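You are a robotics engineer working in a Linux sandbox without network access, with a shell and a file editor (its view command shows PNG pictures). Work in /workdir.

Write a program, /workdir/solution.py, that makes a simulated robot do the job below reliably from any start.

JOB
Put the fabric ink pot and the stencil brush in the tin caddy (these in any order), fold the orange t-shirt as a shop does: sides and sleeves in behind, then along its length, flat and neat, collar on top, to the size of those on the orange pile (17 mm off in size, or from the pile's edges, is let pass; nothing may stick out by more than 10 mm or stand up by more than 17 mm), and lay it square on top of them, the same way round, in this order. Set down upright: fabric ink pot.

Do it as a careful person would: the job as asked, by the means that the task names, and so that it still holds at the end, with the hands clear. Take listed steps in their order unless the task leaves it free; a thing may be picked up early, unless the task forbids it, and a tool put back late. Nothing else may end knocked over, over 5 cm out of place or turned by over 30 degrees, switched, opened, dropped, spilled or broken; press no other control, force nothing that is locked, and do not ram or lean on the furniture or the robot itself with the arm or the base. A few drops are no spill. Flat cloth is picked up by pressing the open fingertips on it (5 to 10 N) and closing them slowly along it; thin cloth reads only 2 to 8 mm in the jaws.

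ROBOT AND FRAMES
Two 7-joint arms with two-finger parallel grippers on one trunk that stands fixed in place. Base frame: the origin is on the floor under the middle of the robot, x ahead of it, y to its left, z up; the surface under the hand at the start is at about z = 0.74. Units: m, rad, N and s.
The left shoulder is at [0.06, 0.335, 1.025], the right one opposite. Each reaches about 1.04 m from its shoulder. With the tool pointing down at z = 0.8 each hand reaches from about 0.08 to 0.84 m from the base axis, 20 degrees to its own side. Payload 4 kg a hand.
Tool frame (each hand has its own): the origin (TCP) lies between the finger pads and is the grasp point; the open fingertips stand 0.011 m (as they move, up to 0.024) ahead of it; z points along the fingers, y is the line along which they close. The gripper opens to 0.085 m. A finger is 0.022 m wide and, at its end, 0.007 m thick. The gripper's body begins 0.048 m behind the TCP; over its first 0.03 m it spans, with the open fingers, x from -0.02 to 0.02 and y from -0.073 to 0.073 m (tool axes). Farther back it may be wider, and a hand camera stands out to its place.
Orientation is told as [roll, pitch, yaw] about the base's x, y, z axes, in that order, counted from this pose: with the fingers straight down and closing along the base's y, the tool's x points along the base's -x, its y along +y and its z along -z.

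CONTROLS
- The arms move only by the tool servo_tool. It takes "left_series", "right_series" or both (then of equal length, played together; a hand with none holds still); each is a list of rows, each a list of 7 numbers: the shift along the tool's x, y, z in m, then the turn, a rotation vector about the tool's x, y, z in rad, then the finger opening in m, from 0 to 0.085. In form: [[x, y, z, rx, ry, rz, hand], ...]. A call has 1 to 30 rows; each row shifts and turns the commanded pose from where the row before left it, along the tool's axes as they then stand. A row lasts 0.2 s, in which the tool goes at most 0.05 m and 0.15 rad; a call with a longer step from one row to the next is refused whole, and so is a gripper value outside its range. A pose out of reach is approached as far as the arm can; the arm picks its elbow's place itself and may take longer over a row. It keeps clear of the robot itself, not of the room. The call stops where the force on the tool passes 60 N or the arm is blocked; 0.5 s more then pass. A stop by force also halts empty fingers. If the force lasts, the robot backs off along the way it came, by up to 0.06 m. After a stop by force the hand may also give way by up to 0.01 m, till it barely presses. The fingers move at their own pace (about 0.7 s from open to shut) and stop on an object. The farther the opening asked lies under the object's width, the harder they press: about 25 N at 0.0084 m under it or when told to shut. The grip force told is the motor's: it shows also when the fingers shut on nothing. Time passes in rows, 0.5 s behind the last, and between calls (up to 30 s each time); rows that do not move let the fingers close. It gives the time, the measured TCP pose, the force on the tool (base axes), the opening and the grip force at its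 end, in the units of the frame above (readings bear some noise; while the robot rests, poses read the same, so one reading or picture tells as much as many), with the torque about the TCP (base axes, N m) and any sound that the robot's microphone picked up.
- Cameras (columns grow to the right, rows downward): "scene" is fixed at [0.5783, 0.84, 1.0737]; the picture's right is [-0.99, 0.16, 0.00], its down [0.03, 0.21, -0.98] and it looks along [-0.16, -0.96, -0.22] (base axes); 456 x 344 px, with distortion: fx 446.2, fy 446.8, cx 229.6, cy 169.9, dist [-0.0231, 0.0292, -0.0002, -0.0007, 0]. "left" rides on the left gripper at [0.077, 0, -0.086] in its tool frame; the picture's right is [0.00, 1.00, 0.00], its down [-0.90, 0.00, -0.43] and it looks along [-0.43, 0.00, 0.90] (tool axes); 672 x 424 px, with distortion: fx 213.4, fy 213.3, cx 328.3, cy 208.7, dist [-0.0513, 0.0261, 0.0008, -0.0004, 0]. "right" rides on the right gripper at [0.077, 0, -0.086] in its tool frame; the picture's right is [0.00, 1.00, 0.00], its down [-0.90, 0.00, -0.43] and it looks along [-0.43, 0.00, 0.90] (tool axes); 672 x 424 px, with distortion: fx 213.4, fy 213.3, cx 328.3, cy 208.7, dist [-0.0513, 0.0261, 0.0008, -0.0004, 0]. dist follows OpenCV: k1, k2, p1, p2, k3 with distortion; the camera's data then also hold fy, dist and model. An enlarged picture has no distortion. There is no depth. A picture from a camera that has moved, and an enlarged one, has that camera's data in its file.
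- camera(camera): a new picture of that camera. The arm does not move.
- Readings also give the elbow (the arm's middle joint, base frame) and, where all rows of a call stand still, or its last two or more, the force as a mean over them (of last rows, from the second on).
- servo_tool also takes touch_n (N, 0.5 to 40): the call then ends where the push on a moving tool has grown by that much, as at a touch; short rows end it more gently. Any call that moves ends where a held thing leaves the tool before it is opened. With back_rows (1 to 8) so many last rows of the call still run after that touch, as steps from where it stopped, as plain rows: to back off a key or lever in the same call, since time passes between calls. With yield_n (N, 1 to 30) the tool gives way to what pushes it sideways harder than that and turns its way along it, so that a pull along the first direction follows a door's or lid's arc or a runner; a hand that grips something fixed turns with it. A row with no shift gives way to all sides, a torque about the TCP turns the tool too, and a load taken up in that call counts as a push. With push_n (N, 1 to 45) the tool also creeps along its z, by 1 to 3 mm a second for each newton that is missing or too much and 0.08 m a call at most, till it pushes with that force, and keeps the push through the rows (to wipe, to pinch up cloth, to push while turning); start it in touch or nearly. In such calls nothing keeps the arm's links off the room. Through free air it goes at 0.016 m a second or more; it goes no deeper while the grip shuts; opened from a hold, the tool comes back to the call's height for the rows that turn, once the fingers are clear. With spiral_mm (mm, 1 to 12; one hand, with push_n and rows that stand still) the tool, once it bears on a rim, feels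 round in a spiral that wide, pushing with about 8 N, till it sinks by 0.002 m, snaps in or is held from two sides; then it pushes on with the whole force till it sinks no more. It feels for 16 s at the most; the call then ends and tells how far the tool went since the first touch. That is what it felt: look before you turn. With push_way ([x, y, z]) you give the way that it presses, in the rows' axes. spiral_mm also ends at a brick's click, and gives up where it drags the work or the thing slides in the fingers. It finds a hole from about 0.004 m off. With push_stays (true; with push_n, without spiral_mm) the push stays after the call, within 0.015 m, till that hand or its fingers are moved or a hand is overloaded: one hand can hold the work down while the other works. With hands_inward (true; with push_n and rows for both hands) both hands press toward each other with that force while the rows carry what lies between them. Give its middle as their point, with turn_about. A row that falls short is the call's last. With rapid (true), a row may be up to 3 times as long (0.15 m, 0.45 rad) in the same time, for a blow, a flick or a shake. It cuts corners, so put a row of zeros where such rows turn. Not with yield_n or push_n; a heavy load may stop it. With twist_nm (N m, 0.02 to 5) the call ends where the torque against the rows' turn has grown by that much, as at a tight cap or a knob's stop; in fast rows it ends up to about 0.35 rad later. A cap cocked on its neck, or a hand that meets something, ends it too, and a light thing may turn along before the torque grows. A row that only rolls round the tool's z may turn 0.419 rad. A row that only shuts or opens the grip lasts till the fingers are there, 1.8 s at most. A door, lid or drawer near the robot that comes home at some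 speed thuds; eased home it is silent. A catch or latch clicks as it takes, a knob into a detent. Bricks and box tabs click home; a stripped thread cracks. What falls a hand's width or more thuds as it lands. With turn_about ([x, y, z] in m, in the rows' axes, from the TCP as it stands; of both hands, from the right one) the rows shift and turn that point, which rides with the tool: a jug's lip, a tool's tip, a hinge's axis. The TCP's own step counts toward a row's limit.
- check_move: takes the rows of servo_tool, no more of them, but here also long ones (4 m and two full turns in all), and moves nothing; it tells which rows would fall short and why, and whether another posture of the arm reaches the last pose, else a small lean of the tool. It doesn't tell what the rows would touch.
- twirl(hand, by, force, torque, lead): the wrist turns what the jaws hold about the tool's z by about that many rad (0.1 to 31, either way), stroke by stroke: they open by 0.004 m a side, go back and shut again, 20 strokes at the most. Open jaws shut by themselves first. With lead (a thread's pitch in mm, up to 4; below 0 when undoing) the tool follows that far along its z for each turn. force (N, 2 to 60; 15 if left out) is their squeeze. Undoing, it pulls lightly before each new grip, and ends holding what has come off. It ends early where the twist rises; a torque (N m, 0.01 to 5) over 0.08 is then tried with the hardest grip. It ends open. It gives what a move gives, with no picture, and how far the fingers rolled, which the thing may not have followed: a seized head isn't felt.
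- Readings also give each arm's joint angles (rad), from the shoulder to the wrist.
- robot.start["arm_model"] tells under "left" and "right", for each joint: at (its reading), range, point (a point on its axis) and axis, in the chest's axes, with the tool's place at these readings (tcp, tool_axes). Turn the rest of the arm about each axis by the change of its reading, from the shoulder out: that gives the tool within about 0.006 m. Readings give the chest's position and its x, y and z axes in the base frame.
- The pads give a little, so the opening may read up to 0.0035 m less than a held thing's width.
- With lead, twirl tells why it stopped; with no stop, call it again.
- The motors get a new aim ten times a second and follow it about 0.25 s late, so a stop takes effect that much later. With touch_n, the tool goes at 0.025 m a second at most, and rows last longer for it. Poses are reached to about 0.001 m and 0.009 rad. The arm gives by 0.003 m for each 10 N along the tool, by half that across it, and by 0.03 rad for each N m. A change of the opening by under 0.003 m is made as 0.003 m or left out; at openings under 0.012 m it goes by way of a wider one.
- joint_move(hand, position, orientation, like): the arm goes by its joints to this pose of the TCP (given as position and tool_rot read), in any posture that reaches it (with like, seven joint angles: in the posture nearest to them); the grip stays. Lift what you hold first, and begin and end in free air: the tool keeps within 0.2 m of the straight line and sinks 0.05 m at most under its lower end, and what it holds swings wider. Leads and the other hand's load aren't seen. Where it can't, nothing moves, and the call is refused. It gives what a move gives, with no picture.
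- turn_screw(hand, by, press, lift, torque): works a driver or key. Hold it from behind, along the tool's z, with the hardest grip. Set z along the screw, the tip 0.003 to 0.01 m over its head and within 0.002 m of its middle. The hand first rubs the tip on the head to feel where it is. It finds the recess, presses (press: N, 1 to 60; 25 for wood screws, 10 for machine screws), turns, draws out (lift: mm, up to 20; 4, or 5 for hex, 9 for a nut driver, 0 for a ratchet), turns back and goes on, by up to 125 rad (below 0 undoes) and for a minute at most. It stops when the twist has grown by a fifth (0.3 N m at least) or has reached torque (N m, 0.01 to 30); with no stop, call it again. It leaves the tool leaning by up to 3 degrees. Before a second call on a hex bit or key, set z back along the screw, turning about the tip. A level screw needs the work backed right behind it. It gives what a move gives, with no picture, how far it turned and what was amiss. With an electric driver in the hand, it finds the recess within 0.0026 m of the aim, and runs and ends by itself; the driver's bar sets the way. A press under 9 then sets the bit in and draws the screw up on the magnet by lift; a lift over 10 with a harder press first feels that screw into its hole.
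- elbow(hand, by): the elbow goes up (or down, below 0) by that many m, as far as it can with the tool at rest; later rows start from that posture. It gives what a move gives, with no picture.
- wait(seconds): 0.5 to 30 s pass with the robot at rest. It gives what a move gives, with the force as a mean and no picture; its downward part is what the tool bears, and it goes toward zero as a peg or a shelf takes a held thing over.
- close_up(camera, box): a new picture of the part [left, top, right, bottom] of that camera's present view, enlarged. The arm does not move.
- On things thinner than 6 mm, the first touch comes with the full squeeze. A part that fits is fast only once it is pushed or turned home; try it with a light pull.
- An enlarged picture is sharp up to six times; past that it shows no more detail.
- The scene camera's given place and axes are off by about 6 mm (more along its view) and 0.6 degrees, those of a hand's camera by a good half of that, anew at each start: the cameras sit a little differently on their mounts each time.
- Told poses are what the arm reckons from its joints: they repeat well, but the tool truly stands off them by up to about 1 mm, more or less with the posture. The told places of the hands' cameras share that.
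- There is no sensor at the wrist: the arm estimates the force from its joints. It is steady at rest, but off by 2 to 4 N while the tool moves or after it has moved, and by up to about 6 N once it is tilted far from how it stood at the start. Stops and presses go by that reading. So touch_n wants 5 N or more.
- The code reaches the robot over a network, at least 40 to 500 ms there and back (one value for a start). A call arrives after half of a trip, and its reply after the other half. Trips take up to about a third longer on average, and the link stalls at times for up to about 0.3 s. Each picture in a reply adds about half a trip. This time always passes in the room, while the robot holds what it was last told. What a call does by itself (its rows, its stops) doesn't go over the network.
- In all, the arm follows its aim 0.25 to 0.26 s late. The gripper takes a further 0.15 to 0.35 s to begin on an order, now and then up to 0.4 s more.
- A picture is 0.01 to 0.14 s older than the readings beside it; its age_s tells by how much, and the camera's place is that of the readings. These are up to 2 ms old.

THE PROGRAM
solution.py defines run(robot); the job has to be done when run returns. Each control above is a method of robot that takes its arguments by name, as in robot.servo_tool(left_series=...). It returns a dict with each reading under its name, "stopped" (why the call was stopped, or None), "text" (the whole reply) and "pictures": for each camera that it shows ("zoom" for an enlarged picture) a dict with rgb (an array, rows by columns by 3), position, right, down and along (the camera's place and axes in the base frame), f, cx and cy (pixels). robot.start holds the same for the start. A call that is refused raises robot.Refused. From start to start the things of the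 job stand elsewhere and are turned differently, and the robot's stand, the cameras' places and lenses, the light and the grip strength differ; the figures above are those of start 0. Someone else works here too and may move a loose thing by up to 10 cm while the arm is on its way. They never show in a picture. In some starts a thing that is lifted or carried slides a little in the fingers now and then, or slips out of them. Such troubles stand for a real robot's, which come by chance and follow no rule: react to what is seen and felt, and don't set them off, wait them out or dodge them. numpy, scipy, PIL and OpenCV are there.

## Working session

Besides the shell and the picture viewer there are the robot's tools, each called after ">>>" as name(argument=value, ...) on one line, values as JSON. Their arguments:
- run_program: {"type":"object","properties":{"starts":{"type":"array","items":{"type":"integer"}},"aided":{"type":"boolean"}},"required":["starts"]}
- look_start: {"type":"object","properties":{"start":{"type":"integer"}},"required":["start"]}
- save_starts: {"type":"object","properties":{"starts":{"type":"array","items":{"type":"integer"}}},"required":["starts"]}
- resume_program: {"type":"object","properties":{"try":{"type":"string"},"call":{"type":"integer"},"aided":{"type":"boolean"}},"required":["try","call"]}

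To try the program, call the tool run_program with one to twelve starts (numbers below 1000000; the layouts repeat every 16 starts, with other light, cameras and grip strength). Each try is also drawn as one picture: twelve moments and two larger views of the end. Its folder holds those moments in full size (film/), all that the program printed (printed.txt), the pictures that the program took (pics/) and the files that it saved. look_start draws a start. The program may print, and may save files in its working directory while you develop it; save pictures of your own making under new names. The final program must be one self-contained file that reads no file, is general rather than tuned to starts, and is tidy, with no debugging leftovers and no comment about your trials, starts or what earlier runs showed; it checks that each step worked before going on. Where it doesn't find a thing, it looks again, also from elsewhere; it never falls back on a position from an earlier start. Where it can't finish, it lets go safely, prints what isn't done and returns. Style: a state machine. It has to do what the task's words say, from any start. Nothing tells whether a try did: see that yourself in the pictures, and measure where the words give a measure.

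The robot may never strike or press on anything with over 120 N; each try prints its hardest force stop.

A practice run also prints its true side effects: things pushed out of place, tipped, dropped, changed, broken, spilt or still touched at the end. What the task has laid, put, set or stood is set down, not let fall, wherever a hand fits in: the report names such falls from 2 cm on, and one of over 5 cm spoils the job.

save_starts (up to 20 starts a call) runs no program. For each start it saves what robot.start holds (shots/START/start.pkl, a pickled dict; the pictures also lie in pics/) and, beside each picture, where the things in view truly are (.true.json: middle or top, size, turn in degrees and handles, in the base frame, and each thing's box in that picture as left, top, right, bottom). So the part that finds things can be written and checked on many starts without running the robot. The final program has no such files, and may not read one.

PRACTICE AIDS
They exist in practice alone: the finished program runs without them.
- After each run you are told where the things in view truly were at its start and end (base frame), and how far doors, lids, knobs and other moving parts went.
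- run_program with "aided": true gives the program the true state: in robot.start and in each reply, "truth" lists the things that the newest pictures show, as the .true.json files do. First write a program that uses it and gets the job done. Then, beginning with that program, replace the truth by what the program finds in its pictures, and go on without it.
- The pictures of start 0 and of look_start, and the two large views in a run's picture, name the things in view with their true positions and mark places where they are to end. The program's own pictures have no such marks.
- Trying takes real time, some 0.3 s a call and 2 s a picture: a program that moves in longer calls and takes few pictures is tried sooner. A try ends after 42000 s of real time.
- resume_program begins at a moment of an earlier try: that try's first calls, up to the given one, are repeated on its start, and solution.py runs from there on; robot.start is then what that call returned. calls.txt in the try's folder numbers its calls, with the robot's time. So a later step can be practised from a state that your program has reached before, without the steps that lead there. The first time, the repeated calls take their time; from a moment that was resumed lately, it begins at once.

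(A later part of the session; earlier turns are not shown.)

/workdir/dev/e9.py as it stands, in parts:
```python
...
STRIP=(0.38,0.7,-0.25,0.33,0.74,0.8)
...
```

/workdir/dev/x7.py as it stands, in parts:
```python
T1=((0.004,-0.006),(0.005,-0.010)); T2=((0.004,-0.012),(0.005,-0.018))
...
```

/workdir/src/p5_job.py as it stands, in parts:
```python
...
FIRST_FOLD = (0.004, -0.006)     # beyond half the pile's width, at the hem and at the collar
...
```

View /workdir/tmp/m.png

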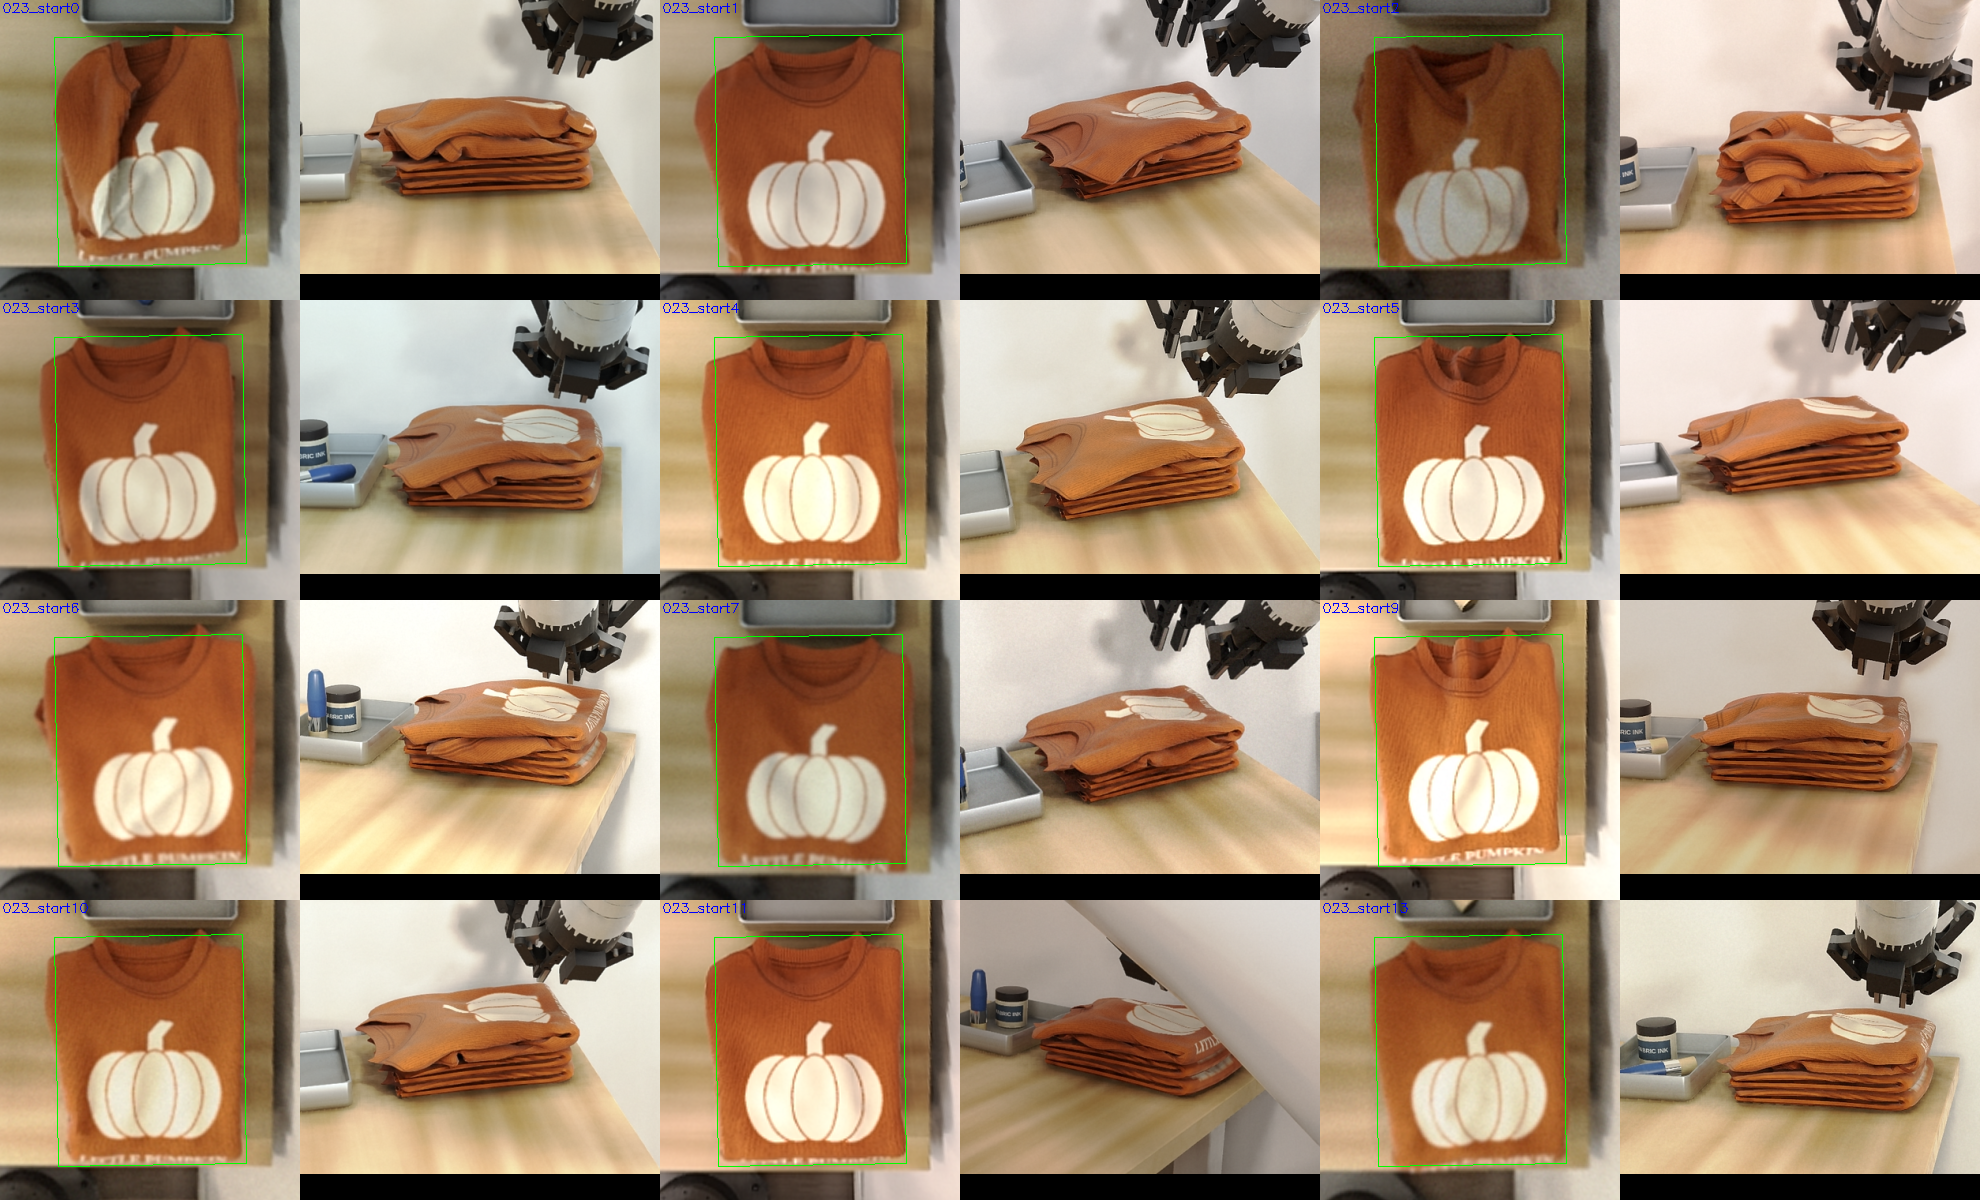

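```bash
cd /workdir
ls runs | grep 011; cat dev/e9.py | head -90; ls runs/011_start*/pics | head -40
```

```text
011_start0
011_start1
011_start11
011_start2
011_start4
011_start6
def ori(turn=0,tilt=0,lean=0,yaw=180): return rz(turn)@rx(tilt)@ry(-lean)@down(yaw)
def at(p,R,g=None): return (tcp(p,R),R,g)
def sh(b): return thing(b,'orange t-shirt')[0]
def look(b,B=(0.38,0.8,-0.25,0.3,0.74,0.8),cams=('left','right')):
    for c in cams: b.pic(c)
    b.pic('scene'); b.zoom('scene',box(*B)); b.truth()
def lz(lean): return 0.011*np.sin(np.radians(abs(lean)))
def pair(far,near,L,fl,nl,fy=180):
    def both(x,y,z,turn=0,tilt=0,g=None,fl=fl,nl=nl,L=L,**k):
        c=np.array([x,y,z]); u=rz(turn)[:,0]
        return {far:at(c+u*L+[0,0,lz(fl)],ori(turn,tilt,fl,fy),g),near:at(c-u*L+[0,0,lz(nl)],ori(turn,tilt,nl),g),**k}
    return both
def grip(g,n=1): return {'left':(None,None,g),'right':(None,None,g),'n':n}
def widths(b,tag): print(tag,b.last['left_grip_width'],b.last['right_grip_width'])
def s1(b,yc,op=0.04):
    yf=0.089; P=pair('left','right',0.19,25,10,0)
    w=P(0.63,yf,0.85,g=op)
    b.jump('left',*w['left'][:2],30); b.jump('right',*w['right'][:2],-5)
    must(b,P(0.63,yf,0.85,g=op),P(0.63,yf,0.747,g=op,v=0.03),tag='approach')
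    pinch(b,op); widths(b,'p1')
    must(b,P(0.62,0.03,0.88,12),P(0.60,0.0,1.0,45,-12,fl=20),P(0.60,yc/2,1.10,75,-30,fl=15,nl=5),P(0.68,yc,1.115,90,-40,fl=10,nl=0),P(0.79,yc,1.10,90,-40,fl=10,nl=0),v=0.03,tag='lift')
    k=dict(fl=10,nl=0)
    must(b,P(0.77,yc,1.085,90,-40,**k),P(0.48,yc,0.795,90,-18,**k),P(0.44,yc,0.757,90,-10,**k),v=0.028,tag='lay')
    b.go(grip(0.022),P(0.43,yc,0.81,90,-10,v=0.02,**k),P(0.56,yc,0.96,90,0,0.085,fl=0,nl=0),tag='release')
    look(b,(0.38,0.8,yc-0.25,yc+0.25,0.74,0.8))
def s2(b,yc,xf,op=0.04):
    P=pair('left','right',0.19,0,0,0)
    must(b,P(xf,yc,0.83,90,g=op),P(xf,yc,0.747,90,g=op,v=0.03),tag='approach')
    pinch(b,op); widths(b,'p2')
    must(b,P(xf-0.05,yc,0.85,90),P(xf-0.13,yc,0.905,90),P(xf-0.19,yc,0.912,90),P(xf-0.17,yc,0.895,90),P(xf-0.04,yc,0.785,90,10),P(xf-0.005,yc,0.757,90,12),v=0.023,tag='lay')
    b.go(grip(0.022),P(xf+0.005,yc,0.81,90,12,v=0.02),P(0.52,yc,0.96,90,0,0.085),tag='release')
    look(b,(0.38,0.7,yc-0.25,yc+0.25,0.74,0.8))
PILE=(0.38,0.7,-0.5,-0.22,0.74,0.85)

def side(d,l0,r0):
    def P(x,y,z,turn=0,tilt=0,g=None,l=l0,r=r0,sp=0,**k):
        c=np.array([x,y,z]); u=rz(turn)[:,0]; D=d+sp
        off=lambda q:0.011*np.cos(np.radians(q))*min(1,q/8)
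        return {'right':at(c+u*(D+off(r0))+[0,0,lz(r)],ori(turn,tilt,r),g),'left':at(c-u*(D-off(l0))+[0,0,lz(l)],ori(turn,tilt,l),g),**k}
    return P
STRIP=(0.38,0.7,-0.25,0.33,0.74,0.8)
def tuck(b,xc,yh,a,op):
    P=side(0.066,29,0); y=yh+a
    w=P(xc,y,0.85,g=op); b.spin(left=90,right=-90)
    b.jump('left',w['left'][0]+[0,0.14,0.03],w['left'][1],25); b.jump('right',w['right'][0]+[0,-0.14,0.03],w['right'][1],-15)
    must(b,P(xc,y,0.85,g=op),P(xc,y,0.754,g=op,v=0.03),tag='approach')
    pinch(b,op); widths(b,'p3')
    H=0.74+a-0.003
    must(b,P(xc,y+0.015,0.74+0.6*a),P(xc,y+0.05,H+0.012),P(xc,y+a+0.025,H+0.008,0,8),P(xc,y+a+0.01,H-0.012,0,12),P(xc,y+0.02,0.775,0,15),P(xc,y,0.76,0,15),v=0.02,tag='tuck')
    b.go(grip(0.03),P(xc,y-0.012,0.81,0,15,v=0.02),P(xc,y+0.05,0.9,0,0,g=0.07),tag='release')
    look(b,STRIP,('right',))
def roll(b,xc,yh,a,op,H):
    P=side(0.066,29,0); ym=yh+0.215; yf=yh+a
    must(b,P(xc,ym,0.83,g=op),P(xc,ym,0.754,g=op,v=0.03),tag='approach')
    pinch(b,op); widths(b,'p4')
    r=ym-yf
    must(b,P(xc,ym-0.15*r,0.74+0.55*H),P(xc,ym-0.5*r,0.74+0.9*H),P(xc,yf,0.74+H,0,8),P(xc,yf-0.04,0.74+H,0,15),v=0.025,tag='roll1')
    b.pic('scene'); b.zoom('scene',box(0.4,0.65,yf-0.06,yf+0.2,0.74,0.92)); b.truth()
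    ye=yf-r-0.015
    must(b,P(xc,ye+0.03,0.785,0,12),P(xc,ye,0.765,0,12),v=0.025,tag='roll2')
    b.go(grip(0.035),P(xc,ye-0.018,0.815,0,12,v=0.02),P(xc,ye+0.1,0.93,0,0,g=0.07),tag='release')
    look(b,(0.38,0.7,-0.25,0.05,0.74,0.8),('right','left'))
def carry(b,xc,ye,op,inset,f):
    P=side(0.064,42,16); y=ye-inset-op/2
    must(b,P(xc,y,0.85,g=op),P(xc,y,0.767,g=op,v=0.03),tag='approach')
    pinch(b,op,f=f); widths(b,'p5'); b.pic('left'); b.pic('right')
    L=0.225-inset-op/2
    must(b,P(xc,y-0.03,0.85),P(xc,y-0.11,0.74+L,-10),P(xc-0.01,y-0.1,0.99,-50,5),P(xc-0.02,-0.17,1.0,-90,5),v=0.03,tag='lift'); widths(b,'hang')
    look(b,(0.42,0.62,-0.28,-0.05,0.76,1.02),())
    xe=0.425+L
    must(b,P(0.45,-0.36,0.99,-90,0),P(0.445,-0.36,0.79+L-0.02,-90,0),P(0.425+0.6*L,-0.36,0.79+0.62*L,-90,5),P(xe-0.01,-0.36,0.83,-90,15),P(xe,-0.36,0.808,-90,18),v=0.026,tag='lay')
    b.go(grip(op,2),P(xe-0.01,-0.36,0.86,-90,18,v=0.02),tag='release')
    b.go({'left':at([0.5,0.0,0.95],ori(-90,0,15),0.085),'right':at([0.53,-0.31,0.97],ori(-90,0,10),0.085)},tag='away')
    look(b,PILE,('right',))
def seq(b,var,fake=False):
    yc=0.09; a,op3,H,op5,inset,f=var
    s1(b,yc)
    if fake: xm=0.525; yh=yc-0.215
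    else: t=sh(b); c=np.array(t['own_corners']); xm=0.5*(c[:2,0].max()-0.1665+t['neck'][0]); yh=c[:2,1].mean()
    s2(b,yh+0.215,xm+0.094)
    if not fake: t=sh(b); c=np.array(t['own_corners']); xm=0.5*(c[:2,0].mean()+t['neck'][0]); yh=c[:2,1].mean()
    tuck(b,xm,yh,a,op3); roll(b,xm,yh,a,0.07,H)
    ye=yh+2*a-0.015
    if not fake: t=sh(b); c=np.array(t['own_corners']); xm=t['neck'][0]; ye=min(c[:2,1].mean(),t['neck'][1]); print(t['own_corners'],t['neck'],t['corners'])
    carry(b,xm,ye,op5,inset,f)
ID={0:(0.4375,0.1415),1:(0.5208,0.1579),2:(0.4539,0.0742),4:(0.4544,0.0711),6:(0.5267,0.1335),11:(0.5288,0.1247),16:(0.5188,0.1611),17:(0.5328,0.1068),18:(0.4432,0.1229),20:(0.5332,0.1056),22:(0.5271,0.132),27:(0.5362,0.0885),32:(0.4515,0.0865),33:(0.5204,0.1566),34:(0.5263,0.1345),36:(0.4483,0.1043)}
def ident(robot): return min(ID,key=lambda k:np.linalg.norm(np.array(ID[k])-robot.start['left_position'][:2]))
V={0:(0.08,0.06,0.145,0.07,0.012,8),1:(0.08,0.07,0.16,0.085,0.012,8),2:(0.095,0.07,0.135,0.07,0.012,10),4:(0.095,0.07,0.15,0.085,0.02,10),6:(0.11,0.07,0.125,0.06,0.012,8),11:(0.11,0.07,0.14,0.085,0.012,10)}
def run(robot):
    b=Bot(robot); s=ident(robot); print(s,V[s])
runs/011_start0/pics:
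000_left.json
000_left.png
000_right.json
000_right.png
000_scene.json
000_scene.png
026_left.json
026_left.png
027_right.json
027_right.png
028_scene.json
028_scene.png
029_zoom.json
029_zoom.png
036_left.json
036_left.png
037_right.json
037_right.png
038_scene.json
038_scene.png
039_zoom.json
039_zoom.png
051_right.json
051_right.png
052_scene.json
052_scene.png
053_zoom.json
053_zoom.png
058_scene.json
058_scene.png
059_zoom.json
059_zoom.png
062_right.json
062_right.png
063_left.json
063_left.png
064_scene.json
064_scene.png
065_zoom.json
```

```bash
cd /workdir && ls && wc -l src/*.py
```

```text
build.sh
dev
pics
runs
shots
solution.py
src
start0
tmp
   85 src/p1_base.py
  187 src/p2_view.py
  221 src/p3_find.py
  166 src/p4_arms.py
  467 src/p5_job.py
 1126 total
```

```bash
cd /workdir && cat src/p1_base.py src/p2_view.py
```

```text
"""Put the ink pot and the stencil brush in the caddy, fold the t-shirt and lay it on the pile.

The job is a state machine (class Job). All places come from the hand cameras.
Lengths are in metres. Angles are in degrees, except where the robot reads or is told them.
"""
from dataclasses import dataclass, replace
from typing import NamedTuple

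import cv2
import numpy as np
from scipy.optimize import least_squares, minimize
from scipy.spatial import cKDTree
from scipy.spatial.transform import Rotation

HANDS = ("left", "right")
TABLE_Z = 0.74
CLOTH_Z = TABLE_Z + 0.005                    # top of the shirt as it lies open
OPEN = 0.085
TIP_AHEAD = 0.0225                           # fingertips ahead of the TCP, jaws nearly shut
FINGER_HALF_WIDTH = 0.011
CAMERA_IN_TOOL = np.array([0.077, 0.0, -0.086])
FINGERS_DOWN = np.diag([-1.0, 1.0, -1.0])    # tool axes at roll = pitch = yaw = 0
UP = np.array([0.0, 0.0, 1.0])


class Trouble(Exception):
    """A step did not work."""


# ---------------------------------------------------------------- geometry

def about(axis, angle):
    return Rotation.from_euler(axis, angle, degrees=True).as_matrix()


def heading(angle):
    return about("z", angle)[:, 0]


def azimuth(vector):
    return float(np.degrees(np.arctan2(vector[1], vector[0])))


def wrap(angle, period=360.0):
    return (angle + period / 2) % period - period / 2


def hand_axes(turn=0.0, lean=0.0, tilt=0.0, flipped=False):
    """Tool axes with the fingers down and the camera on the side that `turn` points to.

    The hand leans back from that side by `lean` (about the line along which the jaws close) and
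    sideways by `tilt`. `flipped` puts the camera on the side that the hand leans to.
    """
    spin = about("z", 0 if flipped else 180)
    return about("z", turn) @ about("x", tilt) @ about("y", -lean) @ spin @ FINGERS_DOWN


@dataclass(frozen=True)
class Frame:
    """A place and a direction on the table: u runs along the direction, v to the left of it."""
    x: float
    y: float
    yaw: float = 0.0

    def point(self, u=0.0, v=0.0, z=0.0):
        return np.array([self.x, self.y, z]) + about("z", self.yaw) @ [u, v, 0.0]

    def moved(self, u=0.0, v=0.0, turn=0.0):
        x, y, _ = self.point(u, v)
        return Frame(x, y, self.yaw + turn)

    def local(self, points):
        return (np.asarray(points)[..., :2] - [self.x, self.y]) @ about("z", self.yaw)[:2, :2]

    def grid(self, us, vs, z):
        """Points of the base frame for all pairs of u (rows) and v (columns)."""
        axes = about("z", self.yaw)
        return self.point(z=z) + us[:, None, None] * axes[:, 0] + vs[None, :, None] * axes[:, 1]


def robust_line(s, t):
    """Offset and slope of the line t = offset + slope * s, with little regard for outliers."""
    fit = least_squares(lambda c: c[0] + c[1] * s - t, [np.median(t), 0.0], loss="soft_l1", f_scale=0.001)
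    return fit.x


# ---------------------------------------------------------------- pictures

FINGER_SLOPE = 0.09      # below this slope of a ray, the hand's own fingers stand in the picture
PALM_SLOPE = 0.5         # and below this one the gap between them ends


class View:
    """A hand camera's picture, its pixels sorted by colour, and its place in the base frame."""

    def __init__(self, hand, picture, opening, mount):
        self.hand = hand
        self.mount = mount
        self.told_position = np.array(picture["position"], float)
        self.told_axes = np.column_stack([picture["right"], picture["down"], picture["along"]])
        self.focal = np.array([picture["f"], picture.get("fy", picture["f"])], float)
        self.centre = np.array([picture["cx"], picture["cy"]], float)
        self.dist = np.array(picture.get("dist", np.zeros(5)), float)

        rgb = cv2.GaussianBlur(np.asarray(picture["rgb"], np.float32), (0, 0), 0.8) + 6
        red, green, blue = np.moveaxis(rgb, 2, 0)
        rows, columns = np.indices(red.shape)
        across = np.abs(columns - self.centre[0]) / self.focal[0]
        below = (rows - self.centre[1]) / self.focal[1]
        between_fingers = (across < opening / 0.24 - 0.06) & (below < PALM_SLOPE)
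        self.clear = (below < FINGER_SLOPE) | between_fingers

        self.redness = np.log(red / green)
        warmth = np.log(red / blue)
        cloth = (self.redness > 0.36) & (warmth > 0.8) & self.clear
        seen = cloth.sum() > 500
        self.cloth_redness = np.median(self.redness[cloth]) - 0.18 if seen else 0.32
        cloth_green = np.median(green[cloth]) if seen else 0.65 * np.median(green[self.clear])
        shade = np.log(green / cloth_green)
        blue = (warmth < -0.2) & self.clear
        beside_blue = cv2.dilate(blue.astype(np.uint8), np.ones((5, 5), np.uint8)) > 0
        dark = (warmth < 0.45) & (shade < -0.3) & self.clear
        self.masks = {
            "blue": blue,
            "bluish": ((warmth < -0.1) | (beside_blue & (warmth < 0.12)) | (dark & (warmth < 0.2))) & self.clear,
            "dark": dark & ~beside_blue,
            "grey": (warmth < 0.24) & (shade < 0.5) & self.clear,
            "warm": (warmth > 0.27) & self.clear,
        }

    def pose(self, mount=None):
        """The camera's place and axes, with the turn and shift on its mount allowed for."""
        mount = self.mount if mount is None else mount
        return self.told_position + self.told_axes @ mount[3:], self.told_axes @ cv2.Rodrigues(mount[:3])[0]

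    def project(self, points):
        position, axes = self.pose()
        seen = (np.asarray(points) - position) @ axes
        x, y = np.moveaxis(seen[..., :2] / np.maximum(seen[..., 2:], 1e-3), -1, 0)
        k1, k2, p1, p2, k3 = self.dist
        r2 = np.minimum(x * x + y * y, 6.0)
        gain = 1 + r2 * (k1 + r2 * (k2 + r2 * k3))
        bent = [x * gain + 2 * p1 * x * y + p2 * (r2 + 2 * x * x), y * gain + p1 * (r2 + 2 * y * y) + 2 * p2 * x * y]
        return np.clip(np.stack(bent, -1) * self.focal + self.centre, -5000, 5000)

    def ground(self, pixels, z, mount=None):
        """Where the rays of these pixels meet the level z."""
        position, axes = self.pose(mount)
        bent = ((np.asarray(pixels, float) - self.centre) / self.focal).reshape(-1, 1, 2)
        slopes = cv2.undistortPoints(bent, np.eye(3), self.dist).reshape(-1, 2)
        rays = np.column_stack([slopes, np.ones(len(slopes))]) @ axes.T
        return position + rays * ((z - position[2]) / np.minimum(rays[:, 2], -1e-3))[:, None]

    def sample(self, image, points):
        """The values of a picture-sized array at a grid of points; zero outside the picture."""
        pixels = self.project(points).astype(np.float32)
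        return cv2.remap(image.astype(np.float32), pixels[..., 0], pixels[..., 1], cv2.INTER_LINEAR)

    def cloth_outlines(self, z):
        """The orange patches, largest first, as (outline at level z, whether it is wholly in view)."""
        scale = 3
        fine = cv2.resize(self.redness * self.clear, None, fx=scale, fy=scale, interpolation=cv2.INTER_LINEAR)
        inner = cv2.erode(self.clear.astype(np.uint8), np.ones((5, 5), np.uint8), borderValue=0)
        patches = []
        for rough in contours(fine > self.cloth_redness):
            inside = cv2.fillPoly(np.zeros(fine.shape, np.uint8), [rough], 1) > 0
            level = np.median(fine[inside & (fine > self.cloth_redness)]) - 0.17      # leaves out its shadow
            for pixels in contours(inside & (fine > level)):
                whole = inner[pixels[:, 1] // scale, pixels[:, 0] // scale].all()
                patches.append((self.ground((pixels + 0.5) / scale - 0.5, z)[:, :2], whole))
        return sorted(patches, key=lambda patch: -area(patch[0]))

    def cloth_at(self, point, z):
        """The outline of the orange patch with its middle near this point, if it is wholly in view."""
        for outline, whole in self.cloth_outlines(z):
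            if whole and np.linalg.norm(middle(convex(outline)) - point[:2]) < 0.1:
                return outline
        return None


def contours(mask):
    """The pixels round each large patch of a mask."""
    mask = cv2.morphologyEx(mask.astype(np.uint8), cv2.MORPH_OPEN, np.ones((5, 5), np.uint8))
    return [line[:, 0] for line in cv2.findContours(mask, cv2.RETR_EXTERNAL, cv2.CHAIN_APPROX_NONE)[0] if len(line) > 300]


def area(outline):
    return cv2.contourArea(outline.astype(np.float32))


def middle(outline):
    moments = cv2.moments(outline.astype(np.float32))
    return np.array([moments["m10"], moments["m01"]]) / moments["m00"]


def convex(outline):
    """The convex hull of an outline, with a point at every millimetre."""
    corners = cv2.convexHull(outline.astype(np.float32))[:, 0].astype(float)
    return np.vstack([np.linspace(a, b, int(np.linalg.norm(b - a) / 0.001) + 1, endpoint=False)
                      for a, b in zip(corners, np.roll(corners, -1, axis=0))])


def match_features(first, second, outline, z, patch=20, reach=30):
    """Pairs of pixels in two views that show the same spots of the cloth inside an outline."""
    step, margin = 0.001, (patch + reach + 8) * 0.001
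    low, high = outline.min(0) - margin, outline.max(0) + margin
    points = Frame(0, 0).grid(np.arange(low[0], high[0], step), np.arange(low[1], high[1], step), z)
    plans = [view.sample(np.minimum(view.redness, view.cloth_redness + 0.12), points) for view in (first, second)]
    box = np.ones((2 * patch + 3,) * 2, np.uint8)
    usable = [cv2.erode((view.sample(view.clear, points) > 0.99).astype(np.uint8), box) for view in (first, second)]
    region = np.zeros(points.shape[:2], np.uint8)
    cv2.fillPoly(region, [np.round((outline - low) / step)[:, ::-1].astype(np.int32)], 1)
    region = cv2.dilate(region, np.ones((7, 7), np.uint8)) & usable[0]
    corners = cv2.goodFeaturesToTrack(plans[0], 60, 0.03, 12, mask=region, blockSize=15)
    here, there = [], []
    for column, row in [] if corners is None else corners[:, 0].astype(int):
        template = plans[0][row - patch:row + patch + 1, column - patch:column + patch + 1]
        size = patch + reach
        score = cv2.matchTemplate(plans[1][row - size:row + size + 1, column - size:column + size + 1],
                                  template, cv2.TM_CCOEFF_NORMED)
        i, j = np.unravel_index(score.argmax(), score.shape)
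        if score[i, j] > 0.85 and 0 < min(i, j) and max(i, j) < 2 * reach and usable[1][row + i - reach, column + j - reach]:
            shift = [i - reach + peak_offset(score[i - 1:i + 2, j]), j - reach + peak_offset(score[i, j - 1:j + 2]), 0]
            here.append(points[row, column])
            there.append(points[row, column] + step * np.array(shift))
    return first.project(np.reshape(here, (-1, 3))), second.project(np.reshape(there, (-1, 3)))


def peak_offset(three):
    return 0.5 * (three[0] - three[2]) / min(three[0] - 2 * three[1] + three[2], -1e-9)


def fit_mounts(views, outline):
    """How each camera truly sits on its mount, such that all views agree on the flat shirt.

    Returns the corrections by hand and the disagreement that is left.
    """
    pairs = [(a, b, *match_features(a, b, outline, CLOTH_Z)) for i, a in enumerate(views) for b in views[i + 1:]]
    pairs = [pair for pair in pairs if len(pair[2]) >= 5]
    if len(pairs) < len(views):
        raise Trouble("too little of the shirt is seen to true the cameras")
    spread = np.tile([0.006] * 3 + [0.0035] * 3, 2)

    def mounts_of(x):
        return dict(zip(HANDS, np.split(x * spread, 2)))

    def gaps(x):
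        mounts = mounts_of(x)
        return np.concatenate([(a.ground(p, CLOTH_Z, mounts[a.hand]) - b.ground(q, CLOTH_Z, mounts[b.hand]))[:, :2].ravel()
                               for a, b, p, q in pairs])

    fit = least_squares(lambda x: np.r_[gaps(x) / 0.001, x], np.zeros(12), loss="soft_l1")
    return mounts_of(fit.x), float(np.median(np.abs(gaps(fit.x))))


def height_of_cloth(first, second, outline):
    """The level at which two views agree best on the cloth inside an outline."""
    centre, half = middle(outline), 0.42 * np.ptp(outline, axis=0)
    spans = [np.arange(-h, h, 0.002) for h in half]

    def likeness(z):
        points = Frame(*centre).grid(*spans, z)
        both = np.minimum(first.sample(first.clear, points), second.sample(second.clear, points)) > 0.99
        if both.mean() < 0.5:
            return 0.0
        return np.corrcoef(*(view.sample(view.redness, points)[both] for view in (first, second)))[0, 1]

    level = max(np.arange(TABLE_Z, TABLE_Z + 0.12, 0.001), key=likeness)
    if likeness(level) < 0.7:
        raise Trouble("the top of the pile is not seen from two sides")
    return float(level)
```

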